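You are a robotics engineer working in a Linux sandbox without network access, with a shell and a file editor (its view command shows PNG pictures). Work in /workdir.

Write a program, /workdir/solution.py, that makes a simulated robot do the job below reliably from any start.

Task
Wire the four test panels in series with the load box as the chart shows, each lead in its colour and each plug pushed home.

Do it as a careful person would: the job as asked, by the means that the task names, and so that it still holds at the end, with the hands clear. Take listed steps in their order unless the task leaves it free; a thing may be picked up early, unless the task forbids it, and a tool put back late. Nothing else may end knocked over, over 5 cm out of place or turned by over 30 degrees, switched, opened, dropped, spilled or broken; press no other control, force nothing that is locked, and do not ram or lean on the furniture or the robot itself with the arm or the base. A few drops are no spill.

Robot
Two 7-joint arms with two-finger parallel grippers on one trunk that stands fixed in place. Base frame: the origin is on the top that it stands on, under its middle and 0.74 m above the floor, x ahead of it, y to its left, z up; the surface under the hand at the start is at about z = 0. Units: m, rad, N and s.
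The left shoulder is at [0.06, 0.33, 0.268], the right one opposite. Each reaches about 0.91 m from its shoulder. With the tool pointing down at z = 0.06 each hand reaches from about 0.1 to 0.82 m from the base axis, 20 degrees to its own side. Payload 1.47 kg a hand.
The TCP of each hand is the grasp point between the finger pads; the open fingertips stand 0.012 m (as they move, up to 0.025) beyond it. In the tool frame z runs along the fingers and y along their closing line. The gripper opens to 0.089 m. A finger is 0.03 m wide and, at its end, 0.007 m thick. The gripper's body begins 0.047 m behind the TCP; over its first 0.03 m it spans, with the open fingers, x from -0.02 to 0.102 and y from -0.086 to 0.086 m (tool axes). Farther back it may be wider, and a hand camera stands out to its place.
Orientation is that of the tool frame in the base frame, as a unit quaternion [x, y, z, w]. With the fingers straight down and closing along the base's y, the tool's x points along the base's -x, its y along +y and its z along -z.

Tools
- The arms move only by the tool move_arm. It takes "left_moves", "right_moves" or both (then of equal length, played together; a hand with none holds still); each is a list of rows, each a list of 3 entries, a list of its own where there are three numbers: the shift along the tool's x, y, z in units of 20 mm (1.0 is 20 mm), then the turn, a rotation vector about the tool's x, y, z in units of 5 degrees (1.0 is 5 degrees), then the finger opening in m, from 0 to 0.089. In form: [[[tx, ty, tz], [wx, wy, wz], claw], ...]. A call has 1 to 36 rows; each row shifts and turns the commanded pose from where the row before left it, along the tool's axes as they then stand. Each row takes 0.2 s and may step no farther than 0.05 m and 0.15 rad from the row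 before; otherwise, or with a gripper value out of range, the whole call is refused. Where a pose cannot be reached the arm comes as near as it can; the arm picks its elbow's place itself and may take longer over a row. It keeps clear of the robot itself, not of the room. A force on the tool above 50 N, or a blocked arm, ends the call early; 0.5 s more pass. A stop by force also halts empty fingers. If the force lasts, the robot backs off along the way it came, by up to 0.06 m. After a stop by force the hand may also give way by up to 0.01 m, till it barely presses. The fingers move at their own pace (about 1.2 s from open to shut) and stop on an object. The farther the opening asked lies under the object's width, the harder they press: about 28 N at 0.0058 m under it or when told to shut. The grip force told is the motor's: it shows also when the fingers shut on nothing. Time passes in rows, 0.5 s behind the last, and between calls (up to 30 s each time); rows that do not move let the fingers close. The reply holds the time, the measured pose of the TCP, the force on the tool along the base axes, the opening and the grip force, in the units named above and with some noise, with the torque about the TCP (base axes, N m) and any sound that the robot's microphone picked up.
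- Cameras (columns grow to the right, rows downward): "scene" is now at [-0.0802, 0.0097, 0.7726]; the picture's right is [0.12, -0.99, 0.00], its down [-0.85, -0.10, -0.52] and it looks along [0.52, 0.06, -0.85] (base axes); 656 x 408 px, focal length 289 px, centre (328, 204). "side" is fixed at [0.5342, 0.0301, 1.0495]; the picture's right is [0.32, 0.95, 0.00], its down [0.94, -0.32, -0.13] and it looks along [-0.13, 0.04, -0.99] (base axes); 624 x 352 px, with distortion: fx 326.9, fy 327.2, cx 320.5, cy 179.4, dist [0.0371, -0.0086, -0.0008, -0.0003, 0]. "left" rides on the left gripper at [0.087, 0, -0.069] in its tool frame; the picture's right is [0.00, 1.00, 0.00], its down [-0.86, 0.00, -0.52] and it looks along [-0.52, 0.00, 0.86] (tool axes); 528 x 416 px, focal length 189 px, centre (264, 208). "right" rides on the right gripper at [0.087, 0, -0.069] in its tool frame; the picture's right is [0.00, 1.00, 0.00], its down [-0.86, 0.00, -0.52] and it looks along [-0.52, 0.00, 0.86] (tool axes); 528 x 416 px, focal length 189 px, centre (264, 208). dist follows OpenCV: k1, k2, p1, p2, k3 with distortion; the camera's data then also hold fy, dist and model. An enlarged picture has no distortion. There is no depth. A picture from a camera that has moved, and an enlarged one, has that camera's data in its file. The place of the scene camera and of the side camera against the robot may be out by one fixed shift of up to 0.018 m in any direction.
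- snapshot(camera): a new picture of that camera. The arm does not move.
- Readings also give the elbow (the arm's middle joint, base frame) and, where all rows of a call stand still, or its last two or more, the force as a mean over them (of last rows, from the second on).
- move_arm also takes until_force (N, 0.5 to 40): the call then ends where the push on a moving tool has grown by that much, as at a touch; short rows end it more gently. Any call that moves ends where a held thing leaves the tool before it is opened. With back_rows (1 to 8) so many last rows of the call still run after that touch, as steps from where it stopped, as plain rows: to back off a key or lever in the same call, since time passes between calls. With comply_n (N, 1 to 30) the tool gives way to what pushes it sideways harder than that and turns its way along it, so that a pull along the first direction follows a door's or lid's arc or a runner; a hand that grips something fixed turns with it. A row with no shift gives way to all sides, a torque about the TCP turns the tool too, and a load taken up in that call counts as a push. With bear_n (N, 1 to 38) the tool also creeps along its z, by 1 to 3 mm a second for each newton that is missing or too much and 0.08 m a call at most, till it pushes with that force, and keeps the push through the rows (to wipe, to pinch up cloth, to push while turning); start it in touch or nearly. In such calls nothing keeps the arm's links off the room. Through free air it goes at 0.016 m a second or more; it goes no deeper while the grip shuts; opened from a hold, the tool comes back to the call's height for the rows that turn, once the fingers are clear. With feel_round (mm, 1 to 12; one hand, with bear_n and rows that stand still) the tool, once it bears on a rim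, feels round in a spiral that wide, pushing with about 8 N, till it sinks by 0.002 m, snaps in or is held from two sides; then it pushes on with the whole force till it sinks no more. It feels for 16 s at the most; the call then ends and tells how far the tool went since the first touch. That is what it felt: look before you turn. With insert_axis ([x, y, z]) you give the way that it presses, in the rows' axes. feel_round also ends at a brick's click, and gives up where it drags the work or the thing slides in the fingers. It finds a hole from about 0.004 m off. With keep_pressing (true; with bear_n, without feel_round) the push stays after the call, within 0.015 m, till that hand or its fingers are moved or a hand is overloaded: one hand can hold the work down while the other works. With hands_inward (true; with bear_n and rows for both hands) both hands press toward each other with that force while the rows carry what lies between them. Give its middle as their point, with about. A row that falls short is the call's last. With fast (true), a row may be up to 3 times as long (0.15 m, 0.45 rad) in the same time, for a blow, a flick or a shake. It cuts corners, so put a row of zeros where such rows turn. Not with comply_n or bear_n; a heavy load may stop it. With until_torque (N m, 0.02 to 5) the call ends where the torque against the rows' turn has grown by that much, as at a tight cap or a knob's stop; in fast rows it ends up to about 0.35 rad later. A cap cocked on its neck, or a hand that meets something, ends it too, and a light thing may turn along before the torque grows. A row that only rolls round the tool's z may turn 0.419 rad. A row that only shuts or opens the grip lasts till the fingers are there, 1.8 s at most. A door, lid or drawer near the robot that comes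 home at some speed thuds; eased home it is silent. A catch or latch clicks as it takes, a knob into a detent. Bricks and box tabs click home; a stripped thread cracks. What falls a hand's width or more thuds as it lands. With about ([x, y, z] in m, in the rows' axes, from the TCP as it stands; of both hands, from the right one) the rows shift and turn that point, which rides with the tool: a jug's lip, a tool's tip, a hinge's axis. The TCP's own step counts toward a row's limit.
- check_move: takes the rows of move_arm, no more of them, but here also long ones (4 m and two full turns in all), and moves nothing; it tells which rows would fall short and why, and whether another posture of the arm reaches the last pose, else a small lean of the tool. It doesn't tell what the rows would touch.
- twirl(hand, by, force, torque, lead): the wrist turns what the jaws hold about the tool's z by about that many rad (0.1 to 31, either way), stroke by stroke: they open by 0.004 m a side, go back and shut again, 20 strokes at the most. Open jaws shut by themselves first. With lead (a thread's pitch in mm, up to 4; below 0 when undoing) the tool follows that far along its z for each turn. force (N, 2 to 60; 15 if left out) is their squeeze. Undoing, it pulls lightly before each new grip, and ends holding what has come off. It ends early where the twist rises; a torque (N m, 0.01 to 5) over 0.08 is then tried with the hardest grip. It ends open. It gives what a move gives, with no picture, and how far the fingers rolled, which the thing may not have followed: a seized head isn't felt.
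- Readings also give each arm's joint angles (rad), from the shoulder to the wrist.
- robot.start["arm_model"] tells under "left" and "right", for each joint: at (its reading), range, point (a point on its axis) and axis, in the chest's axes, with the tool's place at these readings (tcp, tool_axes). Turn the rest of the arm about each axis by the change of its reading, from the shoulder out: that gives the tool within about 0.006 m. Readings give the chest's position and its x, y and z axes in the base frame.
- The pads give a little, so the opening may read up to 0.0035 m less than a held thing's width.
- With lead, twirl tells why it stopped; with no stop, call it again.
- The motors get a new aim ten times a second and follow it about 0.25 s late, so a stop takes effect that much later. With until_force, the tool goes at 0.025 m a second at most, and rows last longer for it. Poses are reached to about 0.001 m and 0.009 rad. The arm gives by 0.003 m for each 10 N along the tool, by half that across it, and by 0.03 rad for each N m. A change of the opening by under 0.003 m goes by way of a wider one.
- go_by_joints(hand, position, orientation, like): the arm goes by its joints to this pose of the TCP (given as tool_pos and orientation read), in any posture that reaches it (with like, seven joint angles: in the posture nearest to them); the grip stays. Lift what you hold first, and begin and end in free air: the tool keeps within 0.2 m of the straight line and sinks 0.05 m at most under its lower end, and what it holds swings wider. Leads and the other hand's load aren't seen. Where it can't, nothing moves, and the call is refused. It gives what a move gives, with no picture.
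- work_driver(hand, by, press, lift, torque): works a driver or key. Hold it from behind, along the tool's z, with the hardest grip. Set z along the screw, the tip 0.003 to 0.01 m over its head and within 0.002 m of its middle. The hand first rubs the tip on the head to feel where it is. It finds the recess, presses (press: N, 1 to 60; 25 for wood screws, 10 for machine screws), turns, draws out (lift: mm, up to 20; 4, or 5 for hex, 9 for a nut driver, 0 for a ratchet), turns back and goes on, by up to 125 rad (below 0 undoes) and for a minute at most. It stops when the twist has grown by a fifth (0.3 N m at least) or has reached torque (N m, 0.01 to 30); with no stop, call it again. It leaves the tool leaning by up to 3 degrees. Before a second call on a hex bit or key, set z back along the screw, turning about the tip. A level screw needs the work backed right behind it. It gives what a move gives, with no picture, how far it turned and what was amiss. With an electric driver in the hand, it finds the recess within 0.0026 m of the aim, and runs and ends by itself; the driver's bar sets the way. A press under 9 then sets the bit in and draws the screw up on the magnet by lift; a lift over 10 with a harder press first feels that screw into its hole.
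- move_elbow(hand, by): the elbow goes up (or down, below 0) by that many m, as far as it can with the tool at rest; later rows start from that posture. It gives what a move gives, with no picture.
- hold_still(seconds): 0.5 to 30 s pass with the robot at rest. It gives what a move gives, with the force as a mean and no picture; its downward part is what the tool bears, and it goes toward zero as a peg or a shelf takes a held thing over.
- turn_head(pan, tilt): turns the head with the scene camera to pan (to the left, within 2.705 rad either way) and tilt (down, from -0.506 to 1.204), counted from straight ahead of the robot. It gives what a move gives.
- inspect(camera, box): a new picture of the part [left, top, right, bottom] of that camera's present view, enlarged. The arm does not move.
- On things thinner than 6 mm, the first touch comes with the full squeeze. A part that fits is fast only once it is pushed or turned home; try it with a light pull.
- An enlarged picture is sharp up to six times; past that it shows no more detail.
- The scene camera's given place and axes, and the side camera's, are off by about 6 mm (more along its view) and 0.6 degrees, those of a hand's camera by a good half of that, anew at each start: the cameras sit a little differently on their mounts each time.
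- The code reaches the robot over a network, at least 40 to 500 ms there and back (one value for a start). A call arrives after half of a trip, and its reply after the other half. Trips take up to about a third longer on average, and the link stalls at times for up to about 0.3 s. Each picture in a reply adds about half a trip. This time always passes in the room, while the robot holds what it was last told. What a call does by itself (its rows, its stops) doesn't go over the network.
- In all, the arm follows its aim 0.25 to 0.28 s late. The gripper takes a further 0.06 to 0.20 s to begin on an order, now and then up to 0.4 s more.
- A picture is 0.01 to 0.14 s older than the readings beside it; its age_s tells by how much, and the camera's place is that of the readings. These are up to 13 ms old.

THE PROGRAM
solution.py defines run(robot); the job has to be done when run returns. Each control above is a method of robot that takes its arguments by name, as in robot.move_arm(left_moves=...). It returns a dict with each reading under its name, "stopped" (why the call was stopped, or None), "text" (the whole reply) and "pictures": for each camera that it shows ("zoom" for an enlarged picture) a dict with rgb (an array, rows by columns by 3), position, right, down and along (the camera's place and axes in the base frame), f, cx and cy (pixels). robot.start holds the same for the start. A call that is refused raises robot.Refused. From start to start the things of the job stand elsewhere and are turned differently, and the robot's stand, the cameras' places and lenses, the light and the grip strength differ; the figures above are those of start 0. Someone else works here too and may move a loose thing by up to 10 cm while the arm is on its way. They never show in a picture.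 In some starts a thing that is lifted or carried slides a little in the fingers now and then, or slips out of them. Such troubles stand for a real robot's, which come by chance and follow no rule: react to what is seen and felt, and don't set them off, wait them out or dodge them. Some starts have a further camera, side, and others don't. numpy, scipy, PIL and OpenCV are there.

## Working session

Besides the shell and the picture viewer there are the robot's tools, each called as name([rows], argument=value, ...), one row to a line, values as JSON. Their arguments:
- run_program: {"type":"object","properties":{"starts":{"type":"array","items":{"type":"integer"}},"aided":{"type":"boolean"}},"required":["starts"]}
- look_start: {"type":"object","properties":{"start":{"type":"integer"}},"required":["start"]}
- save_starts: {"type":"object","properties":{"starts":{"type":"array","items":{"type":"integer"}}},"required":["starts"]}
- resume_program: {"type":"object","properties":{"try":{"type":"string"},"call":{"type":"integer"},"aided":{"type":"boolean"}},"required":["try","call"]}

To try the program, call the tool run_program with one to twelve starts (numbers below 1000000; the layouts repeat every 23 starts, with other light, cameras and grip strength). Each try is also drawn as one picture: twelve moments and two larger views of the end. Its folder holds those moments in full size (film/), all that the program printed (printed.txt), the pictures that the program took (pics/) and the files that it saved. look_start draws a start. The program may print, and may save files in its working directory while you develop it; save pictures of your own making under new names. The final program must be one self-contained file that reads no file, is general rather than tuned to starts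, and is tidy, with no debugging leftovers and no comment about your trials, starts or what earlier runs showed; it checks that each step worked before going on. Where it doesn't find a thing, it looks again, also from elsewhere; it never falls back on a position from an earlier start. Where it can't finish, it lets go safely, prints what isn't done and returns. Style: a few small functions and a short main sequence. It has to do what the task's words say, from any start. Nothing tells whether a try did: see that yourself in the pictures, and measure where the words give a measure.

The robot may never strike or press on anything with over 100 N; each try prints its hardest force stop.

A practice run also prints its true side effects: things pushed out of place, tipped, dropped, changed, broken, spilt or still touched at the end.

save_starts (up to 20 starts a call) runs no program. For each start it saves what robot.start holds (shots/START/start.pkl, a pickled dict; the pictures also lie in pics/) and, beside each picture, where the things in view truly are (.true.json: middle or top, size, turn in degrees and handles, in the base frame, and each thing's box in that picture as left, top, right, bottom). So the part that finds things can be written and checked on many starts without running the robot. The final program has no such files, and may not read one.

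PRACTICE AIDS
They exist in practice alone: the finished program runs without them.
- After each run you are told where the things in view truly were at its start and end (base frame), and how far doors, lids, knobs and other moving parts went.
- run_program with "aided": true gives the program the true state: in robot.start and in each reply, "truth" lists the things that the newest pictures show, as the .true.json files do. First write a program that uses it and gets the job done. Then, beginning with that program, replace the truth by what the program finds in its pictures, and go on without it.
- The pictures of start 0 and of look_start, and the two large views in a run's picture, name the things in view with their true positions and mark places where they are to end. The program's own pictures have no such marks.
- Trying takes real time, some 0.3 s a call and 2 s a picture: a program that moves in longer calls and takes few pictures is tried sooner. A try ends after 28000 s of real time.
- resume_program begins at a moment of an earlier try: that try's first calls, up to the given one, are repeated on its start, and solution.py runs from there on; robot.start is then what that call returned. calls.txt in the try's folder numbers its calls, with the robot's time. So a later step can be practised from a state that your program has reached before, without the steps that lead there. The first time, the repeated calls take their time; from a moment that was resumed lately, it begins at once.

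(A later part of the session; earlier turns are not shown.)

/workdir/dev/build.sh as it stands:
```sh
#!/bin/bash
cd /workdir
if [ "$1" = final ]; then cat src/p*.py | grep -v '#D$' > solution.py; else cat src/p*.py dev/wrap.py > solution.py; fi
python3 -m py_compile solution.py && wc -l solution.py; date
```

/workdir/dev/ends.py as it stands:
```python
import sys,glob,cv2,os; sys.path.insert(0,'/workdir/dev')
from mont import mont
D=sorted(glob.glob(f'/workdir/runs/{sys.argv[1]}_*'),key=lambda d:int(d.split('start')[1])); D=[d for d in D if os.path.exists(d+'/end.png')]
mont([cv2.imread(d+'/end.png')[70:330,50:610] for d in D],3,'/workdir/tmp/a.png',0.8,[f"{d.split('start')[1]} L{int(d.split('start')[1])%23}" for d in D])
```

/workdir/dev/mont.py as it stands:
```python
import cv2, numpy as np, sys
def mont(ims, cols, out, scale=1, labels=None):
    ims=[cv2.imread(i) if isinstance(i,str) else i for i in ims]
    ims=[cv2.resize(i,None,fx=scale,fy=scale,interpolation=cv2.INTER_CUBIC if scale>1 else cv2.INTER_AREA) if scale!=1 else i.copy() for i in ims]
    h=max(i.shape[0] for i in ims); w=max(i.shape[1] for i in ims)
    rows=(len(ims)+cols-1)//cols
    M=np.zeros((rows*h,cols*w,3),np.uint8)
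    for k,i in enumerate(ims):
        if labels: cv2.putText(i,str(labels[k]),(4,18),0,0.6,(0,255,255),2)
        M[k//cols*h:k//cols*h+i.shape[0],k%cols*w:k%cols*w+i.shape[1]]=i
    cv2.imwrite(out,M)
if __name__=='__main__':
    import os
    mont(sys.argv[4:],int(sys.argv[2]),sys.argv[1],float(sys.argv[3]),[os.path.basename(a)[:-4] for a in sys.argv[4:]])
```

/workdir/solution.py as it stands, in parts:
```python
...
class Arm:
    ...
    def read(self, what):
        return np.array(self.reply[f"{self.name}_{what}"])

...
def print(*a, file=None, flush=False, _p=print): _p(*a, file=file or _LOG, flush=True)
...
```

View /workdir/tmp/a.png

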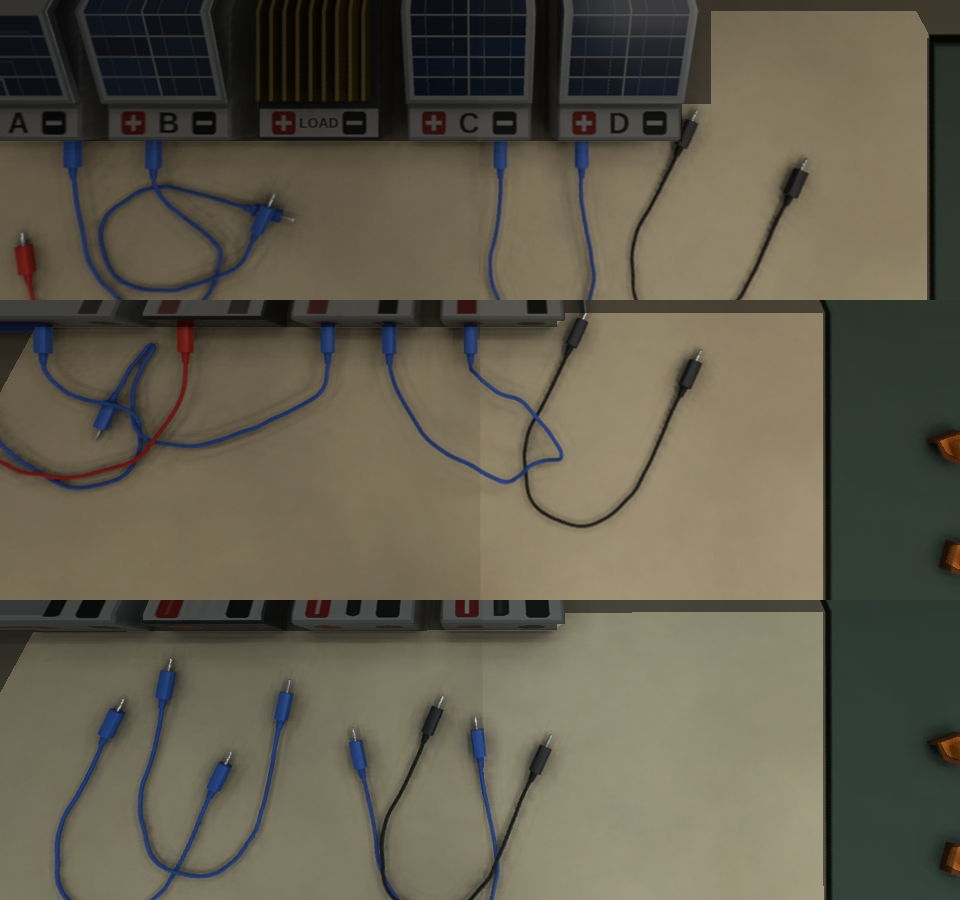

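run_program(starts=[354,377,400,423,298,321,344,266,290,313,286,283])

```text
start 354: the program ran to its end; ended at 891 s after 435 calls; force stops 0; side effects: none; picture: runs/031_start354/film.png
truly, at the start (base frame, m): red lead middle [0.201, 0.22, 0.003]; red plug middle [0.317, 0.28, 0.007], turned -90.0 degrees; red plug middle [0.317, 0.16, 0.007], turned -90.0 degrees; blue lead middle [0.28, 0.036, 0.005]; blue plug middle [0.38, 0.118, 0.007], turned -82.0 degrees; blue plug middle [0.406, -0.003, 0.007], turned -77.0 degrees; blue lead middle [0.268, 0.057, 0.003]; blue plug middle [0.397, 0.052, 0.007], turned -119.0 degrees; blue plug middle [0.339, -0.054, 0.007], turned -124.0 degrees; blue lead middle [0.271, -0.17, 0.003]; blue plug middle [0.381, -0.1, 0.007], turned -84.0 degrees; blue plug middle [0.392, -0.219, 0.007], turned -84.0 degrees; black lead middle [0.341, -0.361, 0.003]; black plug middle [0.472, -0.354, 0.007], turned -114.0 degrees; black plug middle [0.423, -0.463, 0.007], turned -114.0 degrees
truly, at the end (base frame, m): red lead middle [0.359, 0.162, 0.02]; red plug middle [0.456, 0.297, 0.034], turned -90.0 degrees; red plug middle [0.456, 0.027, 0.034], turned -90.0 degrees; blue lead middle [0.343, 0.191, 0.015]; blue plug middle [0.456, 0.239, 0.034], turned -90.0 degrees; blue plug middle [0.456, 0.162, 0.034], turned -90.0 degrees; blue lead middle [0.352, -0.009, 0.015]; blue plug middle [0.456, 0.104, 0.034], turned -90.0 degrees; blue plug middle [0.456, -0.108, 0.034], turned -90.0 degrees; blue lead middle [0.341, -0.201, 0.015]; blue plug middle [0.456, -0.166, 0.034], turned -90.0 degrees; blue plug middle [0.456, -0.243, 0.034], turned -90.0 degrees; black lead middle [0.359, -0.166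, 0.02]; black plug middle [0.456, -0.031, 0.034], turned -90.0 degrees; black plug middle [0.456, -0.301, 0.034], turned -90.0 degrees

start 377: the program ran to its end; ended at 844 s after 391 calls; force stops 0; side effects: none; picture: runs/031_start377/film.png
truly, at the start (base frame, m): red lead middle [0.201, 0.22, 0.003]; red plug middle [0.316, 0.28, 0.007], turned -90.0 degrees; red plug middle [0.317, 0.16, 0.007], turned -90.0 degrees; blue lead middle [0.28, 0.036, 0.005]; blue plug middle [0.38, 0.118, 0.007], turned -82.0 degrees; blue plug middle [0.406, -0.003, 0.007], turned -77.0 degrees; blue lead middle [0.268, 0.057, 0.003]; blue plug middle [0.397, 0.052, 0.007], turned -118.0 degrees; blue plug middle [0.339, -0.054, 0.007], turned -124.0 degrees; blue lead middle [0.271, -0.17, 0.003]; blue plug middle [0.381, -0.1, 0.007], turned -84.0 degrees; blue plug middle [0.392, -0.219, 0.007], turned -84.0 degrees; black lead middle [0.341, -0.36, 0.003]; black plug middle [0.472, -0.353, 0.007], turned -114.0 degrees; black plug middle [0.423, -0.463, 0.007], turned -114.0 degrees
truly, at the end (base frame, m): red lead middle [0.359, 0.161, 0.02]; red plug middle [0.456, 0.297, 0.034], turned -90.0 degrees; red plug middle [0.456, 0.027, 0.034], turned -90.0 degrees; blue lead middle [0.343, 0.19, 0.015]; blue plug middle [0.456, 0.239, 0.034], turned -90.0 degrees; blue plug middle [0.456, 0.162, 0.034], turned -90.0 degrees; blue lead middle [0.352, -0.008, 0.015]; blue plug middle [0.456, 0.104, 0.034], turned -90.0 degrees; blue plug middle [0.456, -0.108, 0.034], turned -90.0 degrees; blue lead middle [0.341, -0.199, 0.015]; blue plug middle [0.456, -0.166, 0.034], turned -90.0 degrees; blue plug middle [0.456, -0.243, 0.034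], turned -90.0 degrees; black lead middle [0.359, -0.165, 0.021]; black plug middle [0.456, -0.031, 0.034], turned -90.0 degrees; black plug middle [0.456, -0.301, 0.034], turned -90.0 degrees

start 400: the program ran to its end; ended at 830 s after 380 calls; force stops 0; side effects: none; picture: runs/031_start400/film.png
truly, at the start (base frame, m): red lead middle [0.201, 0.22, 0.003]; red plug middle [0.317, 0.28, 0.007], turned -90.0 degrees; red plug middle [0.317, 0.16, 0.007], turned -90.0 degrees; blue lead middle [0.28, 0.036, 0.005]; blue plug middle [0.38, 0.118, 0.007], turned -82.0 degrees; blue plug middle [0.406, -0.003, 0.007], turned -77.0 degrees; blue lead middle [0.268, 0.057, 0.003]; blue plug middle [0.397, 0.052, 0.007], turned -119.0 degrees; blue plug middle [0.339, -0.054, 0.007], turned -124.0 degrees; blue lead middle [0.271, -0.17, 0.003]; blue plug middle [0.381, -0.1, 0.007], turned -84.0 degrees; blue plug middle [0.392, -0.219, 0.007], turned -84.0 degrees; black lead middle [0.341, -0.361, 0.003]; black plug middle [0.472, -0.354, 0.007], turned -114.0 degrees; black plug middle [0.423, -0.463, 0.007], turned -114.0 degrees
truly, at the end (base frame, m): red lead middle [0.359, 0.162, 0.021]; red plug middle [0.456, 0.297, 0.034], turned -90.0 degrees; red plug middle [0.456, 0.027, 0.034], turned -90.0 degrees; blue lead middle [0.343, 0.192, 0.015]; blue plug middle [0.456, 0.239, 0.034], turned -90.0 degrees; blue plug middle [0.456, 0.162, 0.034], turned -90.0 degrees; blue lead middle [0.351, -0.009, 0.015]; blue plug middle [0.456, 0.104, 0.034], turned -90.0 degrees; blue plug middle [0.456, -0.108, 0.034], turned -90.0 degrees; blue lead middle [0.341, -0.202, 0.015]; blue plug middle [0.456, -0.166, 0.034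], turned -90.0 degrees; blue plug middle [0.456, -0.243, 0.034], turned -90.0 degrees; black lead middle [0.359, -0.166, 0.021]; black plug middle [0.456, -0.031, 0.034], turned -90.0 degrees; black plug middle [0.456, -0.301, 0.034], turned -90.0 degrees

start 423: the program ran to its end; ended at 834 s after 381 calls; force stops 0; side effects: none; picture: runs/031_start423/film.png
truly, at the start (base frame, m): red lead middle [0.201, 0.22, 0.003]; red plug middle [0.317, 0.28, 0.007], turned -90.0 degrees; red plug middle [0.317, 0.16, 0.007], turned -90.0 degrees; blue lead middle [0.28, 0.036, 0.005]; blue plug middle [0.38, 0.118, 0.007], turned -82.0 degrees; blue plug middle [0.406, -0.003, 0.007], turned -77.0 degrees; blue lead middle [0.268, 0.057, 0.003]; blue plug middle [0.397, 0.052, 0.007], turned -119.0 degrees; blue plug middle [0.339, -0.054, 0.007], turned -124.0 degrees; blue lead middle [0.271, -0.17, 0.003]; blue plug middle [0.381, -0.1, 0.007], turned -84.0 degrees; blue plug middle [0.392, -0.219, 0.007], turned -84.0 degrees; black lead middle [0.341, -0.361, 0.003]; black plug middle [0.472, -0.354, 0.007], turned -114.0 degrees; black plug middle [0.423, -0.463, 0.007], turned -114.0 degrees
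truly, at the end (base frame, m): red lead middle [0.359, 0.162, 0.02]; red plug middle [0.456, 0.297, 0.034], turned -90.0 degrees; red plug middle [0.456, 0.027, 0.034], turned -90.0 degrees; blue lead middle [0.343, 0.191, 0.015]; blue plug middle [0.456, 0.239, 0.034], turned -90.0 degrees; blue plug middle [0.456, 0.162, 0.034], turned -90.0 degrees; blue lead middle [0.351, -0.009, 0.015]; blue plug middle [0.456, 0.104, 0.034], turned -90.0 degrees; blue plug middle [0.456, -0.108, 0.034], turned -90.0 degrees; blue lead middle [0.342, -0.199, 0.015]; blue plug middle [0.456, -0.166, 0.034], turned -90.0 degrees; blue plug middle [0.456, -0.243, 0.034], turned -90.0 degrees; black lead middle [0.359, -0.165, 0.02]; black plug middle [0.456, -0.031, 0.034], turned -90.0 degrees; black plug middle [0.456, -0.301, 0.034], turned -90.0 degrees

start 298: the program ran to its end; ended at 803 s after 382 calls; force stops 0; side effects: none; picture: runs/031_start298/film.png
truly, at the start (base frame, m): red lead middle [0.28, 0.278, 0.003]; red plug middle [0.337, 0.396, 0.007], turned -53.0 degrees; red plug middle [0.409, 0.3, 0.007], turned -53.0 degrees; blue lead middle [0.214, 0.064, 0.003]; blue plug middle [0.326, 0.14, 0.007], turned -83.0 degrees; blue plug middle [0.33, 0.017, 0.007], turned -77.0 degrees; blue lead middle [0.239, -0.02, 0.004]; blue plug middle [0.357, 0.063, 0.007], turned -75.0 degrees; blue plug middle [0.342, -0.042, 0.007], turned -64.0 degrees; blue lead middle [0.27, -0.133, 0.004]; blue plug middle [0.386, -0.109, 0.007], turned -113.0 degrees; blue plug middle [0.374, -0.226, 0.007], turned -110.0 degrees; black lead middle [0.273, -0.364, 0.003]; black plug middle [0.382, -0.292, 0.007], turned -83.0 degrees; black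 plug middle [0.395, -0.411, 0.007], turned -83.0 degrees
truly, at the end (base frame, m): red lead middle [0.359, 0.161, 0.022]; red plug middle [0.456, 0.297, 0.034], turned -90.0 degrees; red plug middle [0.456, 0.027, 0.034], turned -90.0 degrees; blue lead middle [0.341, 0.197, 0.015]; blue plug middle [0.456, 0.239, 0.034], turned -90.0 degrees; blue plug middle [0.456, 0.162, 0.034], turned -90.0 degrees; blue lead middle [0.35, 0.003, 0.018]; blue plug middle [0.456, 0.104, 0.034], turned -90.0 degrees; blue plug middle [0.456, -0.108, 0.034], turned -90.0 degrees; blue lead middle [0.343, -0.192, 0.015]; blue plug middle [0.456, -0.166, 0.034], turned -90.0 degrees; blue plug middle [0.456, -0.243, 0.034], turned -90.0 degrees; black lead middle [0.359, -0.165, 0.021]; black plug middle [0.456, -0.031, 0.034], turned -90.0 degrees; black plug middle [0.456, -0.301, 0.034], turned -90.0 degrees

start 321: the program ran to its end; ended at 936 s after 393 calls; force stops 0; side effects: none; picture: runs/031_start321/film.png
truly, at the start (base frame, m): red lead middle [0.28, 0.278, 0.003]; red plug middle [0.337, 0.396, 0.007], turned -53.0 degrees; red plug middle [0.409, 0.3, 0.007], turned -53.0 degrees; blue lead middle [0.214, 0.064, 0.003]; blue plug middle [0.326, 0.14, 0.007], turned -83.0 degrees; blue plug middle [0.33, 0.017, 0.007], turned -77.0 degrees; blue lead middle [0.239, -0.02, 0.004]; blue plug middle [0.357, 0.063, 0.007], turned -75.0 degrees; blue plug middle [0.342, -0.042, 0.007], turned -64.0 degrees; blue lead middle [0.27, -0.133, 0.004]; blue plug middle [0.386, -0.109, 0.007], turned -113.0 degrees; blue plug middle [0.374, -0.226, 0.007], turned -110.0 degrees; black lead middle [0.273, -0.364, 0.003]; black plug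 middle [0.382, -0.292, 0.007], turned -83.0 degrees; black plug middle [0.395, -0.411, 0.007], turned -83.0 degrees
truly, at the end (base frame, m): red lead middle [0.359, 0.161, 0.021]; red plug middle [0.456, 0.297, 0.034], turned -90.0 degrees; red plug middle [0.456, 0.027, 0.034], turned -90.0 degrees; blue lead middle [0.341, 0.197, 0.015]; blue plug middle [0.456, 0.239, 0.034], turned -90.0 degrees; blue plug middle [0.456, 0.162, 0.034], turned -90.0 degrees; blue lead middle [0.349, -0.001, 0.015]; blue plug middle [0.456, 0.104, 0.034], turned -90.0 degrees; blue plug middle [0.456, -0.108, 0.034], turned -90.0 degrees; blue lead middle [0.342, -0.199, 0.014]; blue plug middle [0.455, -0.166, 0.034], turned -91.0 degrees; blue plug middle [0.456, -0.243, 0.034], turned -90.0 degrees; black lead middle [0.361, -0.164, 0.017]; black plug middle [0.456, -0.031, 0.034], turned -90.0 degrees; black plug middle [0.456, -0.301, 0.034], turned -90.0 degrees

start 344: the program ran to its end; ended at 831 s after 391 calls; force stops 0; side effects: none; picture: runs/031_start344/film.png
truly, at the start (base frame, m): red lead middle [0.28, 0.279, 0.003]; red plug middle [0.337, 0.396, 0.007], turned -53.0 degrees; red plug middle [0.409, 0.3, 0.007], turned -53.0 degrees; blue lead middle [0.214, 0.064, 0.003]; blue plug middle [0.326, 0.141, 0.007], turned -83.0 degrees; blue plug middle [0.33, 0.017, 0.007], turned -77.0 degrees; blue lead middle [0.239, -0.02, 0.004]; blue plug middle [0.357, 0.063, 0.007], turned -75.0 degrees; blue plug middle [0.342, -0.042, 0.007], turned -64.0 degrees; blue lead middle [0.27, -0.133, 0.004]; blue plug middle [0.386, -0.109, 0.007], turned -113.0 degrees; blue plug middle [0.374, -0.226, 0.007], turned -110.0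 degrees; black lead middle [0.273, -0.364, 0.003]; black plug middle [0.382, -0.291, 0.007], turned -83.0 degrees; black plug middle [0.396, -0.41, 0.007], turned -83.0 degrees
truly, at the end (base frame, m): red lead middle [0.359, 0.161, 0.022]; red plug middle [0.456, 0.297, 0.034], turned -90.0 degrees; red plug middle [0.456, 0.027, 0.034], turned -90.0 degrees; blue lead middle [0.341, 0.197, 0.015]; blue plug middle [0.456, 0.239, 0.034], turned -90.0 degrees; blue plug middle [0.456, 0.162, 0.034], turned -90.0 degrees; blue lead middle [0.35, 0.006, 0.016]; blue plug middle [0.456, 0.104, 0.034], turned -90.0 degrees; blue plug middle [0.456, -0.108, 0.034], turned -90.0 degrees; blue lead middle [0.343, -0.191, 0.015]; blue plug middle [0.456, -0.166, 0.034], turned -90.0 degrees; blue plug middle [0.456, -0.243, 0.034], turned -90.0 degrees; black lead middle [0.359, -0.166, 0.02]; black plug middle [0.456, -0.031, 0.034], turned -90.0 degrees; black plug middle [0.456, -0.301, 0.034], turned -90.0 degrees

start 266: the program ran to its end; ended at 988 s after 457 calls; force stops 0; side effects: none; picture: runs/031_start266/film.png
truly, at the start (base frame, m): red lead middle [0.261, 0.297, 0.003]; red plug middle [0.392, 0.289, 0.007], turned -121.0 degrees; red plug middle [0.329, 0.186, 0.007], turned -122.0 degrees; blue lead middle [0.297, 0.151, 0.003]; blue plug middle [0.403, 0.228, 0.007], turned -81.0 degrees; blue plug middle [0.421, 0.109, 0.007], turned -81.0 degrees; blue lead middle [0.242, -0.005, 0.004]; blue plug middle [0.361, 0.048, 0.007], turned -93.0 degrees; blue plug middle [0.354, -0.072, 0.007], turned -93.0 degrees; blue lead middle [0.296, -0.083, 0.003]; blue plug middle [0.405, -0.011, 0.007], turned -84.0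 degrees; blue plug middle [0.418, -0.13, 0.007], turned -84.0 degrees; black lead middle [0.292, -0.331, 0.003]; black plug middle [0.406, -0.269, 0.007], turned -89.0 degrees; black plug middle [0.409, -0.388, 0.007], turned -89.0 degrees
truly, at the end (base frame, m): red lead middle [0.36, 0.17, 0.02]; red plug middle [0.456, 0.297, 0.034], turned -90.0 degrees; red plug middle [0.456, 0.027, 0.034], turned -90.0 degrees; blue lead middle [0.359, 0.217, 0.017]; blue plug middle [0.456, 0.239, 0.034], turned -90.0 degrees; blue plug middle [0.456, 0.162, 0.034], turned -90.0 degrees; blue lead middle [0.349, 0.0, 0.015]; blue plug middle [0.456, 0.104, 0.034], turned -90.0 degrees; blue plug middle [0.456, -0.108, 0.034], turned -90.0 degrees; blue lead middle [0.354, -0.199, 0.02]; blue plug middle [0.456, -0.166, 0.034], turned -90.0 degrees; blue plug middle [0.456, -0.243, 0.034], turned -90.0 degrees; black lead middle [0.359, -0.169, 0.02]; black plug middle [0.456, -0.031, 0.034], turned -90.0 degrees; black plug middle [0.456, -0.301, 0.034], turned -90.0 degrees

start 290: the program ran to its end; ended at 915 s after 410 calls; force stops 0; side effects: none; picture: runs/031_start290/film.png
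truly, at the start (base frame, m): red lead middle [0.247, 0.315, 0.003]; red plug middle [0.376, 0.295, 0.007], turned -126.0 degrees; red plug middle [0.305, 0.198, 0.007], turned -127.0 degrees; blue lead middle [0.295, 0.164, 0.003]; blue plug middle [0.384, 0.229, 0.007], turned -73.0 degrees; blue plug middle [0.419, 0.114, 0.007], turned -73.0 degrees; blue lead middle [0.277, -0.125, 0.004]; blue plug middle [0.377, -0.042, 0.007], turned -77.0 degrees; blue plug middle [0.403, -0.159, 0.007], turned -77.0 degrees; blue lead middle [0.298, -0.177, 0.003]; blue plug middle [0.415, -0.119, 0.007], turned -90.0 degrees; blue plug middle [0.414, -0.239, 0.007], turned -90.0 degrees; black lead middle [0.267, -0.371, 0.003]; black plug middle [0.362, -0.281, 0.007], turned -73.0 degrees; black plug middle [0.396, -0.396, 0.007], turned -73.0 degrees
truly, at the end (base frame, m): red lead middle [0.359, 0.161, 0.02]; red plug middle [0.456, 0.297, 0.034], turned -90.0 degrees; red plug middle [0.456, 0.027, 0.034], turned -90.0 degrees; blue lead middle [0.352, 0.224, 0.016]; blue plug middle [0.456, 0.239, 0.034], turned -90.0 degrees; blue plug middle [0.456, 0.162, 0.034], turned -90.0 degrees; blue lead middle [0.35, -0.001, 0.014]; blue plug middle [0.456, 0.104, 0.034], turned -90.0 degrees; blue plug middle [0.456, -0.108, 0.034], turned -90.0 degrees; blue lead middle [0.342, -0.202, 0.014]; blue plug middle [0.456, -0.166, 0.034], turned -90.0 degrees; blue plug middle [0.456, -0.243, 0.034], turned -90.0 degrees; black lead middle [0.36, -0.166, 0.02]; black plug middle [0.456, -0.031, 0.034], turned -90.0 degrees; black plug middle [0.456, -0.301, 0.034], turned -90.0 degrees

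start 313: the program ran to its end; ended at 872 s after 401 calls; force stops 0; side effects: none; picture: runs/031_start313/film.png
truly, at the start (base frame, m): red lead middle [0.247, 0.315, 0.003]; red plug middle [0.376, 0.295, 0.007], turned -126.0 degrees; red plug middle [0.305, 0.198, 0.007], turned -127.0 degrees; blue lead middle [0.295, 0.164, 0.003]; blue plug middle [0.384, 0.229, 0.007], turned -73.0 degrees; blue plug middle [0.419, 0.114, 0.007], turned -73.0 degrees; blue lead middle [0.277, -0.125, 0.004]; blue plug middle [0.377, -0.042, 0.007], turned -77.0 degrees; blue plug middle [0.403, -0.159, 0.007], turned -77.0 degrees; blue lead middle [0.298, -0.177, 0.003]; blue plug middle [0.415, -0.119, 0.007], turned -90.0 degrees; blue plug middle [0.414, -0.239, 0.007], turned -90.0 degrees; black lead middle [0.267, -0.371, 0.003]; black plug middle [0.362, -0.281, 0.007], turned -73.0 degrees; black plug middle [0.396, -0.396, 0.007], turned -73.0 degrees
truly, at the end (base frame, m): red lead middle [0.359, 0.161, 0.02]; red plug middle [0.456, 0.297, 0.034], turned -90.0 degrees; red plug middle [0.456, 0.027, 0.034], turned -90.0 degrees; blue lead middle [0.352, 0.224, 0.016]; blue plug middle [0.456, 0.239, 0.034], turned -90.0 degrees; blue plug middle [0.456, 0.162, 0.034], turned -90.0 degrees; blue lead middle [0.349, -0.001, 0.015]; blue plug middle [0.456, 0.104, 0.034], turned -90.0 degrees; blue plug middle [0.456, -0.108, 0.034], turned -90.0 degrees; blue lead middle [0.342, -0.202, 0.015]; blue plug middle [0.456, -0.166, 0.034], turned -90.0 degrees; blue plug middle [0.456, -0.243, 0.034], turned -90.0 degrees; black lead middle [0.359, -0.165, 0.02]; black plug middle [0.456, -0.031, 0.034], turned -89.0 degrees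; black plug middle [0.456, -0.301, 0.034], turned -90.0 degrees

start 286: the program ran to its end; ended at 922 s after 432 calls; force stops 0; side effects: none; picture: runs/031_start286/film.png
truly, at the start (base frame, m): red lead middle [0.217, 0.466, 0.003]; red plug middle [0.338, 0.516, 0.007], turned -95.0 degrees; red plug middle [0.327, 0.396, 0.007], turned -95.0 degrees; blue lead middle [0.133, 0.186, 0.003]; blue plug middle [0.249, 0.248, 0.007], turned -89.0 degrees; blue plug middle [0.251, 0.128, 0.007], turned -89.0 degrees; blue lead middle [0.245, 0.125, 0.005]; blue plug middle [0.375, 0.156, 0.007], turned -110.0 degrees; blue plug middle [0.334, 0.044, 0.007], turned -110.0 degrees; blue lead middle [0.177, -0.041, 0.003]; blue plug middle [0.247, 0.07, 0.007], turned -60.0 degrees; blue plug middle [0.308, -0.034, 0.007], turned -60.0 degrees; black lead middle [0.241, -0.207, 0.003]; black plug middle [0.331, -0.113, 0.007], turned -71.0 degrees; black plug middle [0.37, -0.226, 0.007], turned -71.0 degrees
truly, at the end (base frame, m): red lead middle [0.309, 0.261, 0.022]; red plug middle [0.406, 0.397, 0.034], turned -90.0 degrees; red plug middle [0.406, 0.127, 0.034], turned -90.0 degrees; blue lead middle [0.297, 0.268, 0.018]; blue plug middle [0.406, 0.339, 0.034], turned -89.0 degrees; blue plug middle [0.406, 0.262, 0.034], turned -89.0 degrees; blue lead middle [0.313, 0.114, 0.015]; blue plug middle [0.406, 0.204, 0.034], turned -90.0 degrees; blue plug middle [0.406, -0.008, 0.034], turned -90.0 degrees; blue lead middle [0.291, -0.1, 0.015]; blue plug middle [0.406, -0.066, 0.034], turned -90.0 degrees; blue plug middle [0.406, -0.143, 0.034], turned -90.0 degrees; black lead middle [0.309, -0.065, 0.021];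 black plug middle [0.406, 0.069, 0.034], turned -90.0 degrees; black plug middle [0.406, -0.201, 0.034], turned -90.0 degrees

start 283: the program ran to its end; ended at 874 s after 394 calls; force stops 0; side effects: none; picture: runs/031_start283/film.png
truly, at the start (base frame, m): red lead middle [0.305, 0.271, 0.003]; red plug middle [0.418, 0.336, 0.007], turned -87.0 degrees; red plug middle [0.424, 0.216, 0.007], turned -87.0 degrees; blue lead middle [0.225, 0.0, 0.005]; blue plug middle [0.319, 0.072, 0.007], turned -82.0 degrees; blue plug middle [0.36, -0.025, 0.007], turned -80.0 degrees; blue lead middle [0.272, -0.017, 0.003]; blue plug middle [0.403, 0.018, 0.007], turned -103.0 degrees; blue plug middle [0.368, -0.093, 0.007], turned -96.0 degrees; blue lead middle [0.232, -0.13, 0.003]; blue plug middle [0.362, -0.148, 0.007], turned -122.0 degrees; blue plug middle [0.294, -0.245, 0.007], turned -126.0 degrees; black lead middle [0.304, -0.401, 0.003]; black plug middle [0.425, -0.351, 0.007], turned -95.0 degrees; black plug middle [0.415, -0.471, 0.007], turned -95.0 degrees
truly, at the end (base frame, m): red lead middle [0.361, 0.111, 0.016]; red plug middle [0.456, 0.247, 0.034], turned -90.0 degrees; red plug middle [0.456, -0.023, 0.034], turned -90.0 degrees; blue lead middle [0.341, 0.149, 0.016]; blue plug middle [0.456, 0.189, 0.034], turned -90.0 degrees; blue plug middle [0.456, 0.112, 0.034], turned -90.0 degrees; blue lead middle [0.364, -0.076, 0.018]; blue plug middle [0.456, 0.054, 0.034], turned -90.0 degrees; blue plug middle [0.456, -0.158, 0.034], turned -90.0 degrees; blue lead middle [0.354, -0.244, 0.02]; blue plug middle [0.456, -0.216, 0.034], turned -90.0 degrees; blue plug middle [0.456, -0.293, 0.034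], turned -90.0 degrees; black lead middle [0.359, -0.216, 0.018]; black plug middle [0.456, -0.081, 0.034], turned -90.0 degrees; black plug middle [0.456, -0.351, 0.034], turned -90.0 degrees
```

```bash
cd /workdir && python3 dev/sum.py 031; python3 dev/ends.py 031
```

```text
266 ends: calls 457 real 1533 cpu 232 F22 ey0.41 out (-1.1, 0.4) MAKE WAY [32, 45, 63]; DRAW OUT [186, 200]; REPUSH [363, 377, 402, 426, 438]
283 ends: calls 394 real 1470 cpu 179 F22 ey0.50 out (-0.8, 0.3) MAKE WAY [32]; DRAW OUT [170]; REPUSH [318, 337, 364, 384]
286 ends: calls 432 real 1521 cpu 227 F21 ey0.53 out (-0.8, 0.5) MAKE WAY [36, 52]; DRAW OUT [202, 221, 234]; REPUSH [381, 406]
290 ends: calls 410 real 1411 cpu 189 F21 ey0.42 out (-0.7, 0.9) MAKE WAY [32, 46]; DRAW OUT [154]; REPUSH [312, 331, 347, 369, 381]+1
298 ends: calls 382 real 1387 cpu 180 F21 ey0.44 out (-0.8, 0.3) DRAW OUT [135, 148]; REPUSH [327, 351, 372]
313 ends: calls 401 real 1393 cpu 179 F22 ey0.41 out (-0.7, 0.3) MAKE WAY [32, 46]; DRAW OUT [183]; REPUSH [320, 333, 358, 382]
321 ends: calls 393 real 1505 cpu 198 F22 ey0.41 out (-1.3, 0.3) DRAW OUT [135, 160, 175]; the fingers met something on their way t [154]; REPUSH [333, 372]
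344 ends: calls 391 real 1477 cpu 206 F22 ey0.46 out (-0.7, 0.4) DRAW OUT [133, 155, 170]; there is no room to grip a blue plug [152]; REPUSH [341, 381]
354 ends: calls 435 real 1437 cpu 191 F22 ey0.44 out (-1.1, 2.0) MAKE WAY [32, 45]; REPUSH [140, 335, 353, 366, 392]+1; DRAW OUT [170, 277]
377 ends: calls 391 real 1439 cpu 199 F21 ey0.43 out (-0.5, -0.1) MAKE WAY [32, 45]; DRAW OUT [160, 175, 284]
400 ends: calls 380 real 1442 cpu 192 F23 ey0.45 out (-0.5, 0.1) MAKE WAY [32, 46]; DRAW OUT [159, 262]; REPUSH [359]
423 ends: calls 381 real 1418 cpu 192 F23 ey0.43 out (-1.1, 0.7) MAKE WAY [32, 46]; DRAW OUT [154, 256]; REPUSH [322, 360]
```

View /workdir/tmp/a.png

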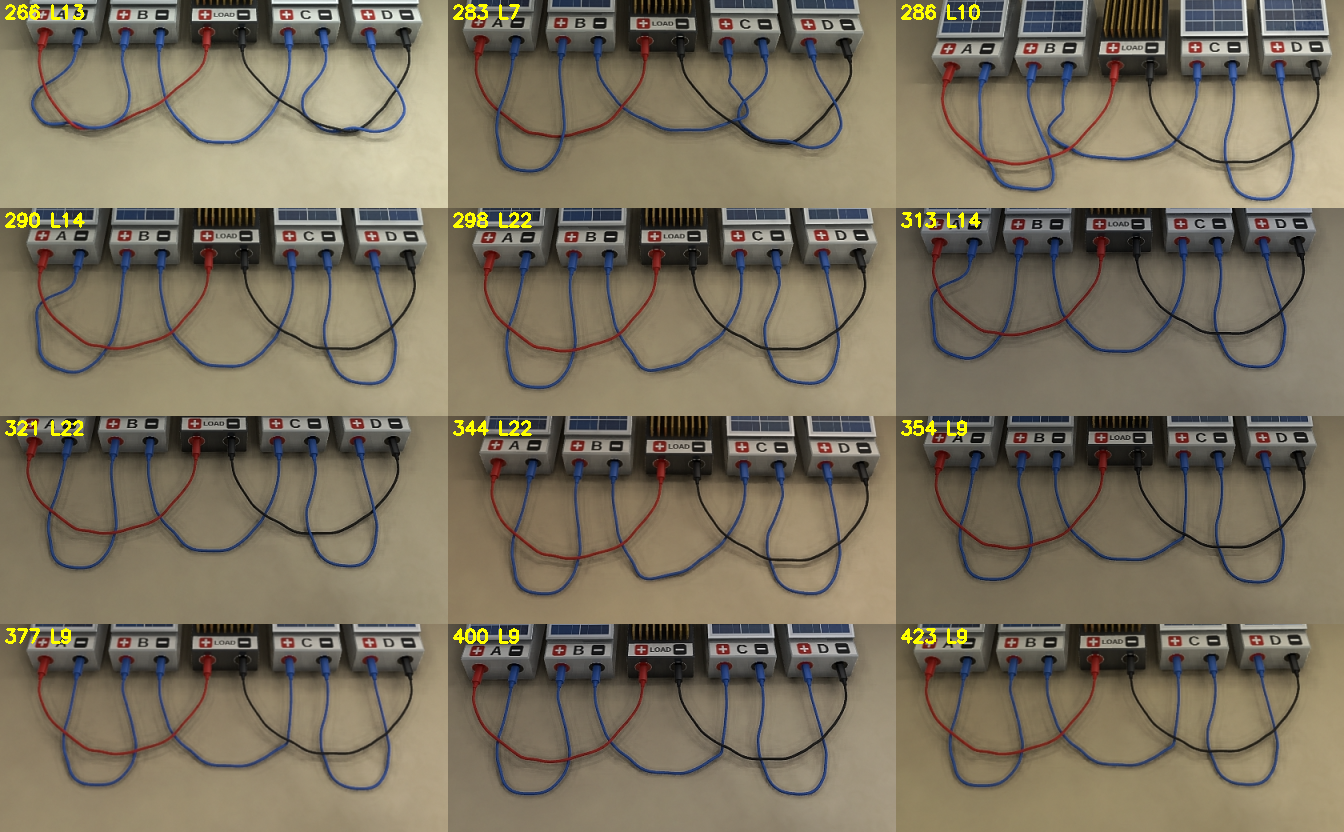

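```bash
cd /workdir && cp -r src tmp/src_031 && dev/build.sh final && cp solution.py tmp/final_032.py && awk 'length>120' solution.py; grep -nE "log\(|log_|open\(|truth|#D|imwrite|pickle" solution.py | grep -v "np.log"; grep -n "#" solution.py; python3 - <<'E'
import ast,builtins,re
s=open('/workdir/solution.py').read(); t=ast.parse(s)
defs=[n.name for n in ast.walk(t) if isinstance(n,(ast.FunctionDef,ast.ClassDef))]+[x.id for n in t.body if isinstance(n,ast.Assign) for x in ast.walk(n.targets[0]) if isinstance(x,ast.Name)]
print('unused',[d for d in defs if len(re.findall(r'\b'+d+r'\b',s))<2])
st={n.id for n in ast.walk(t) if isinstance(n,ast.Name) and isinstance(n.ctx,ast.Store)}|{a.arg for a in ast.walk(t) if isinstance(a,ast.arg)}|set(defs)|set(dir(builtins))|{(a.asname or a.name) for n in t.body if isinstance(n,(ast.Import,ast.ImportFrom)) for a in n.names}
print('undefined',{n.id for n in ast.walk(t) if isinstance(n,ast.Name)}-st)
E
```

```text
1101 solution.py
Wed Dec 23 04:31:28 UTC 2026
12:# The row of boxes and the wall to its left, in m. The ten sockets are numbered from the left.
18:# The chart, the inner loops first.
21:# A plug, in m. Its place is the middle of its square body.
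25:# The robot, in m.
62:# ---------------------------------------------------------------- arms and cameras
210:        # Close to its shoulder the arm cannot fold any further and throws its elbow outward.
262:# ---------------------------------------------------------------- the boxes
408:# ---------------------------------------------------------------- the leads
600:# ---------------------------------------------------------------- handling a plug
769:# ---------------------------------------------------------------- the job
unused ['run']
undefined {'trouble'}
```

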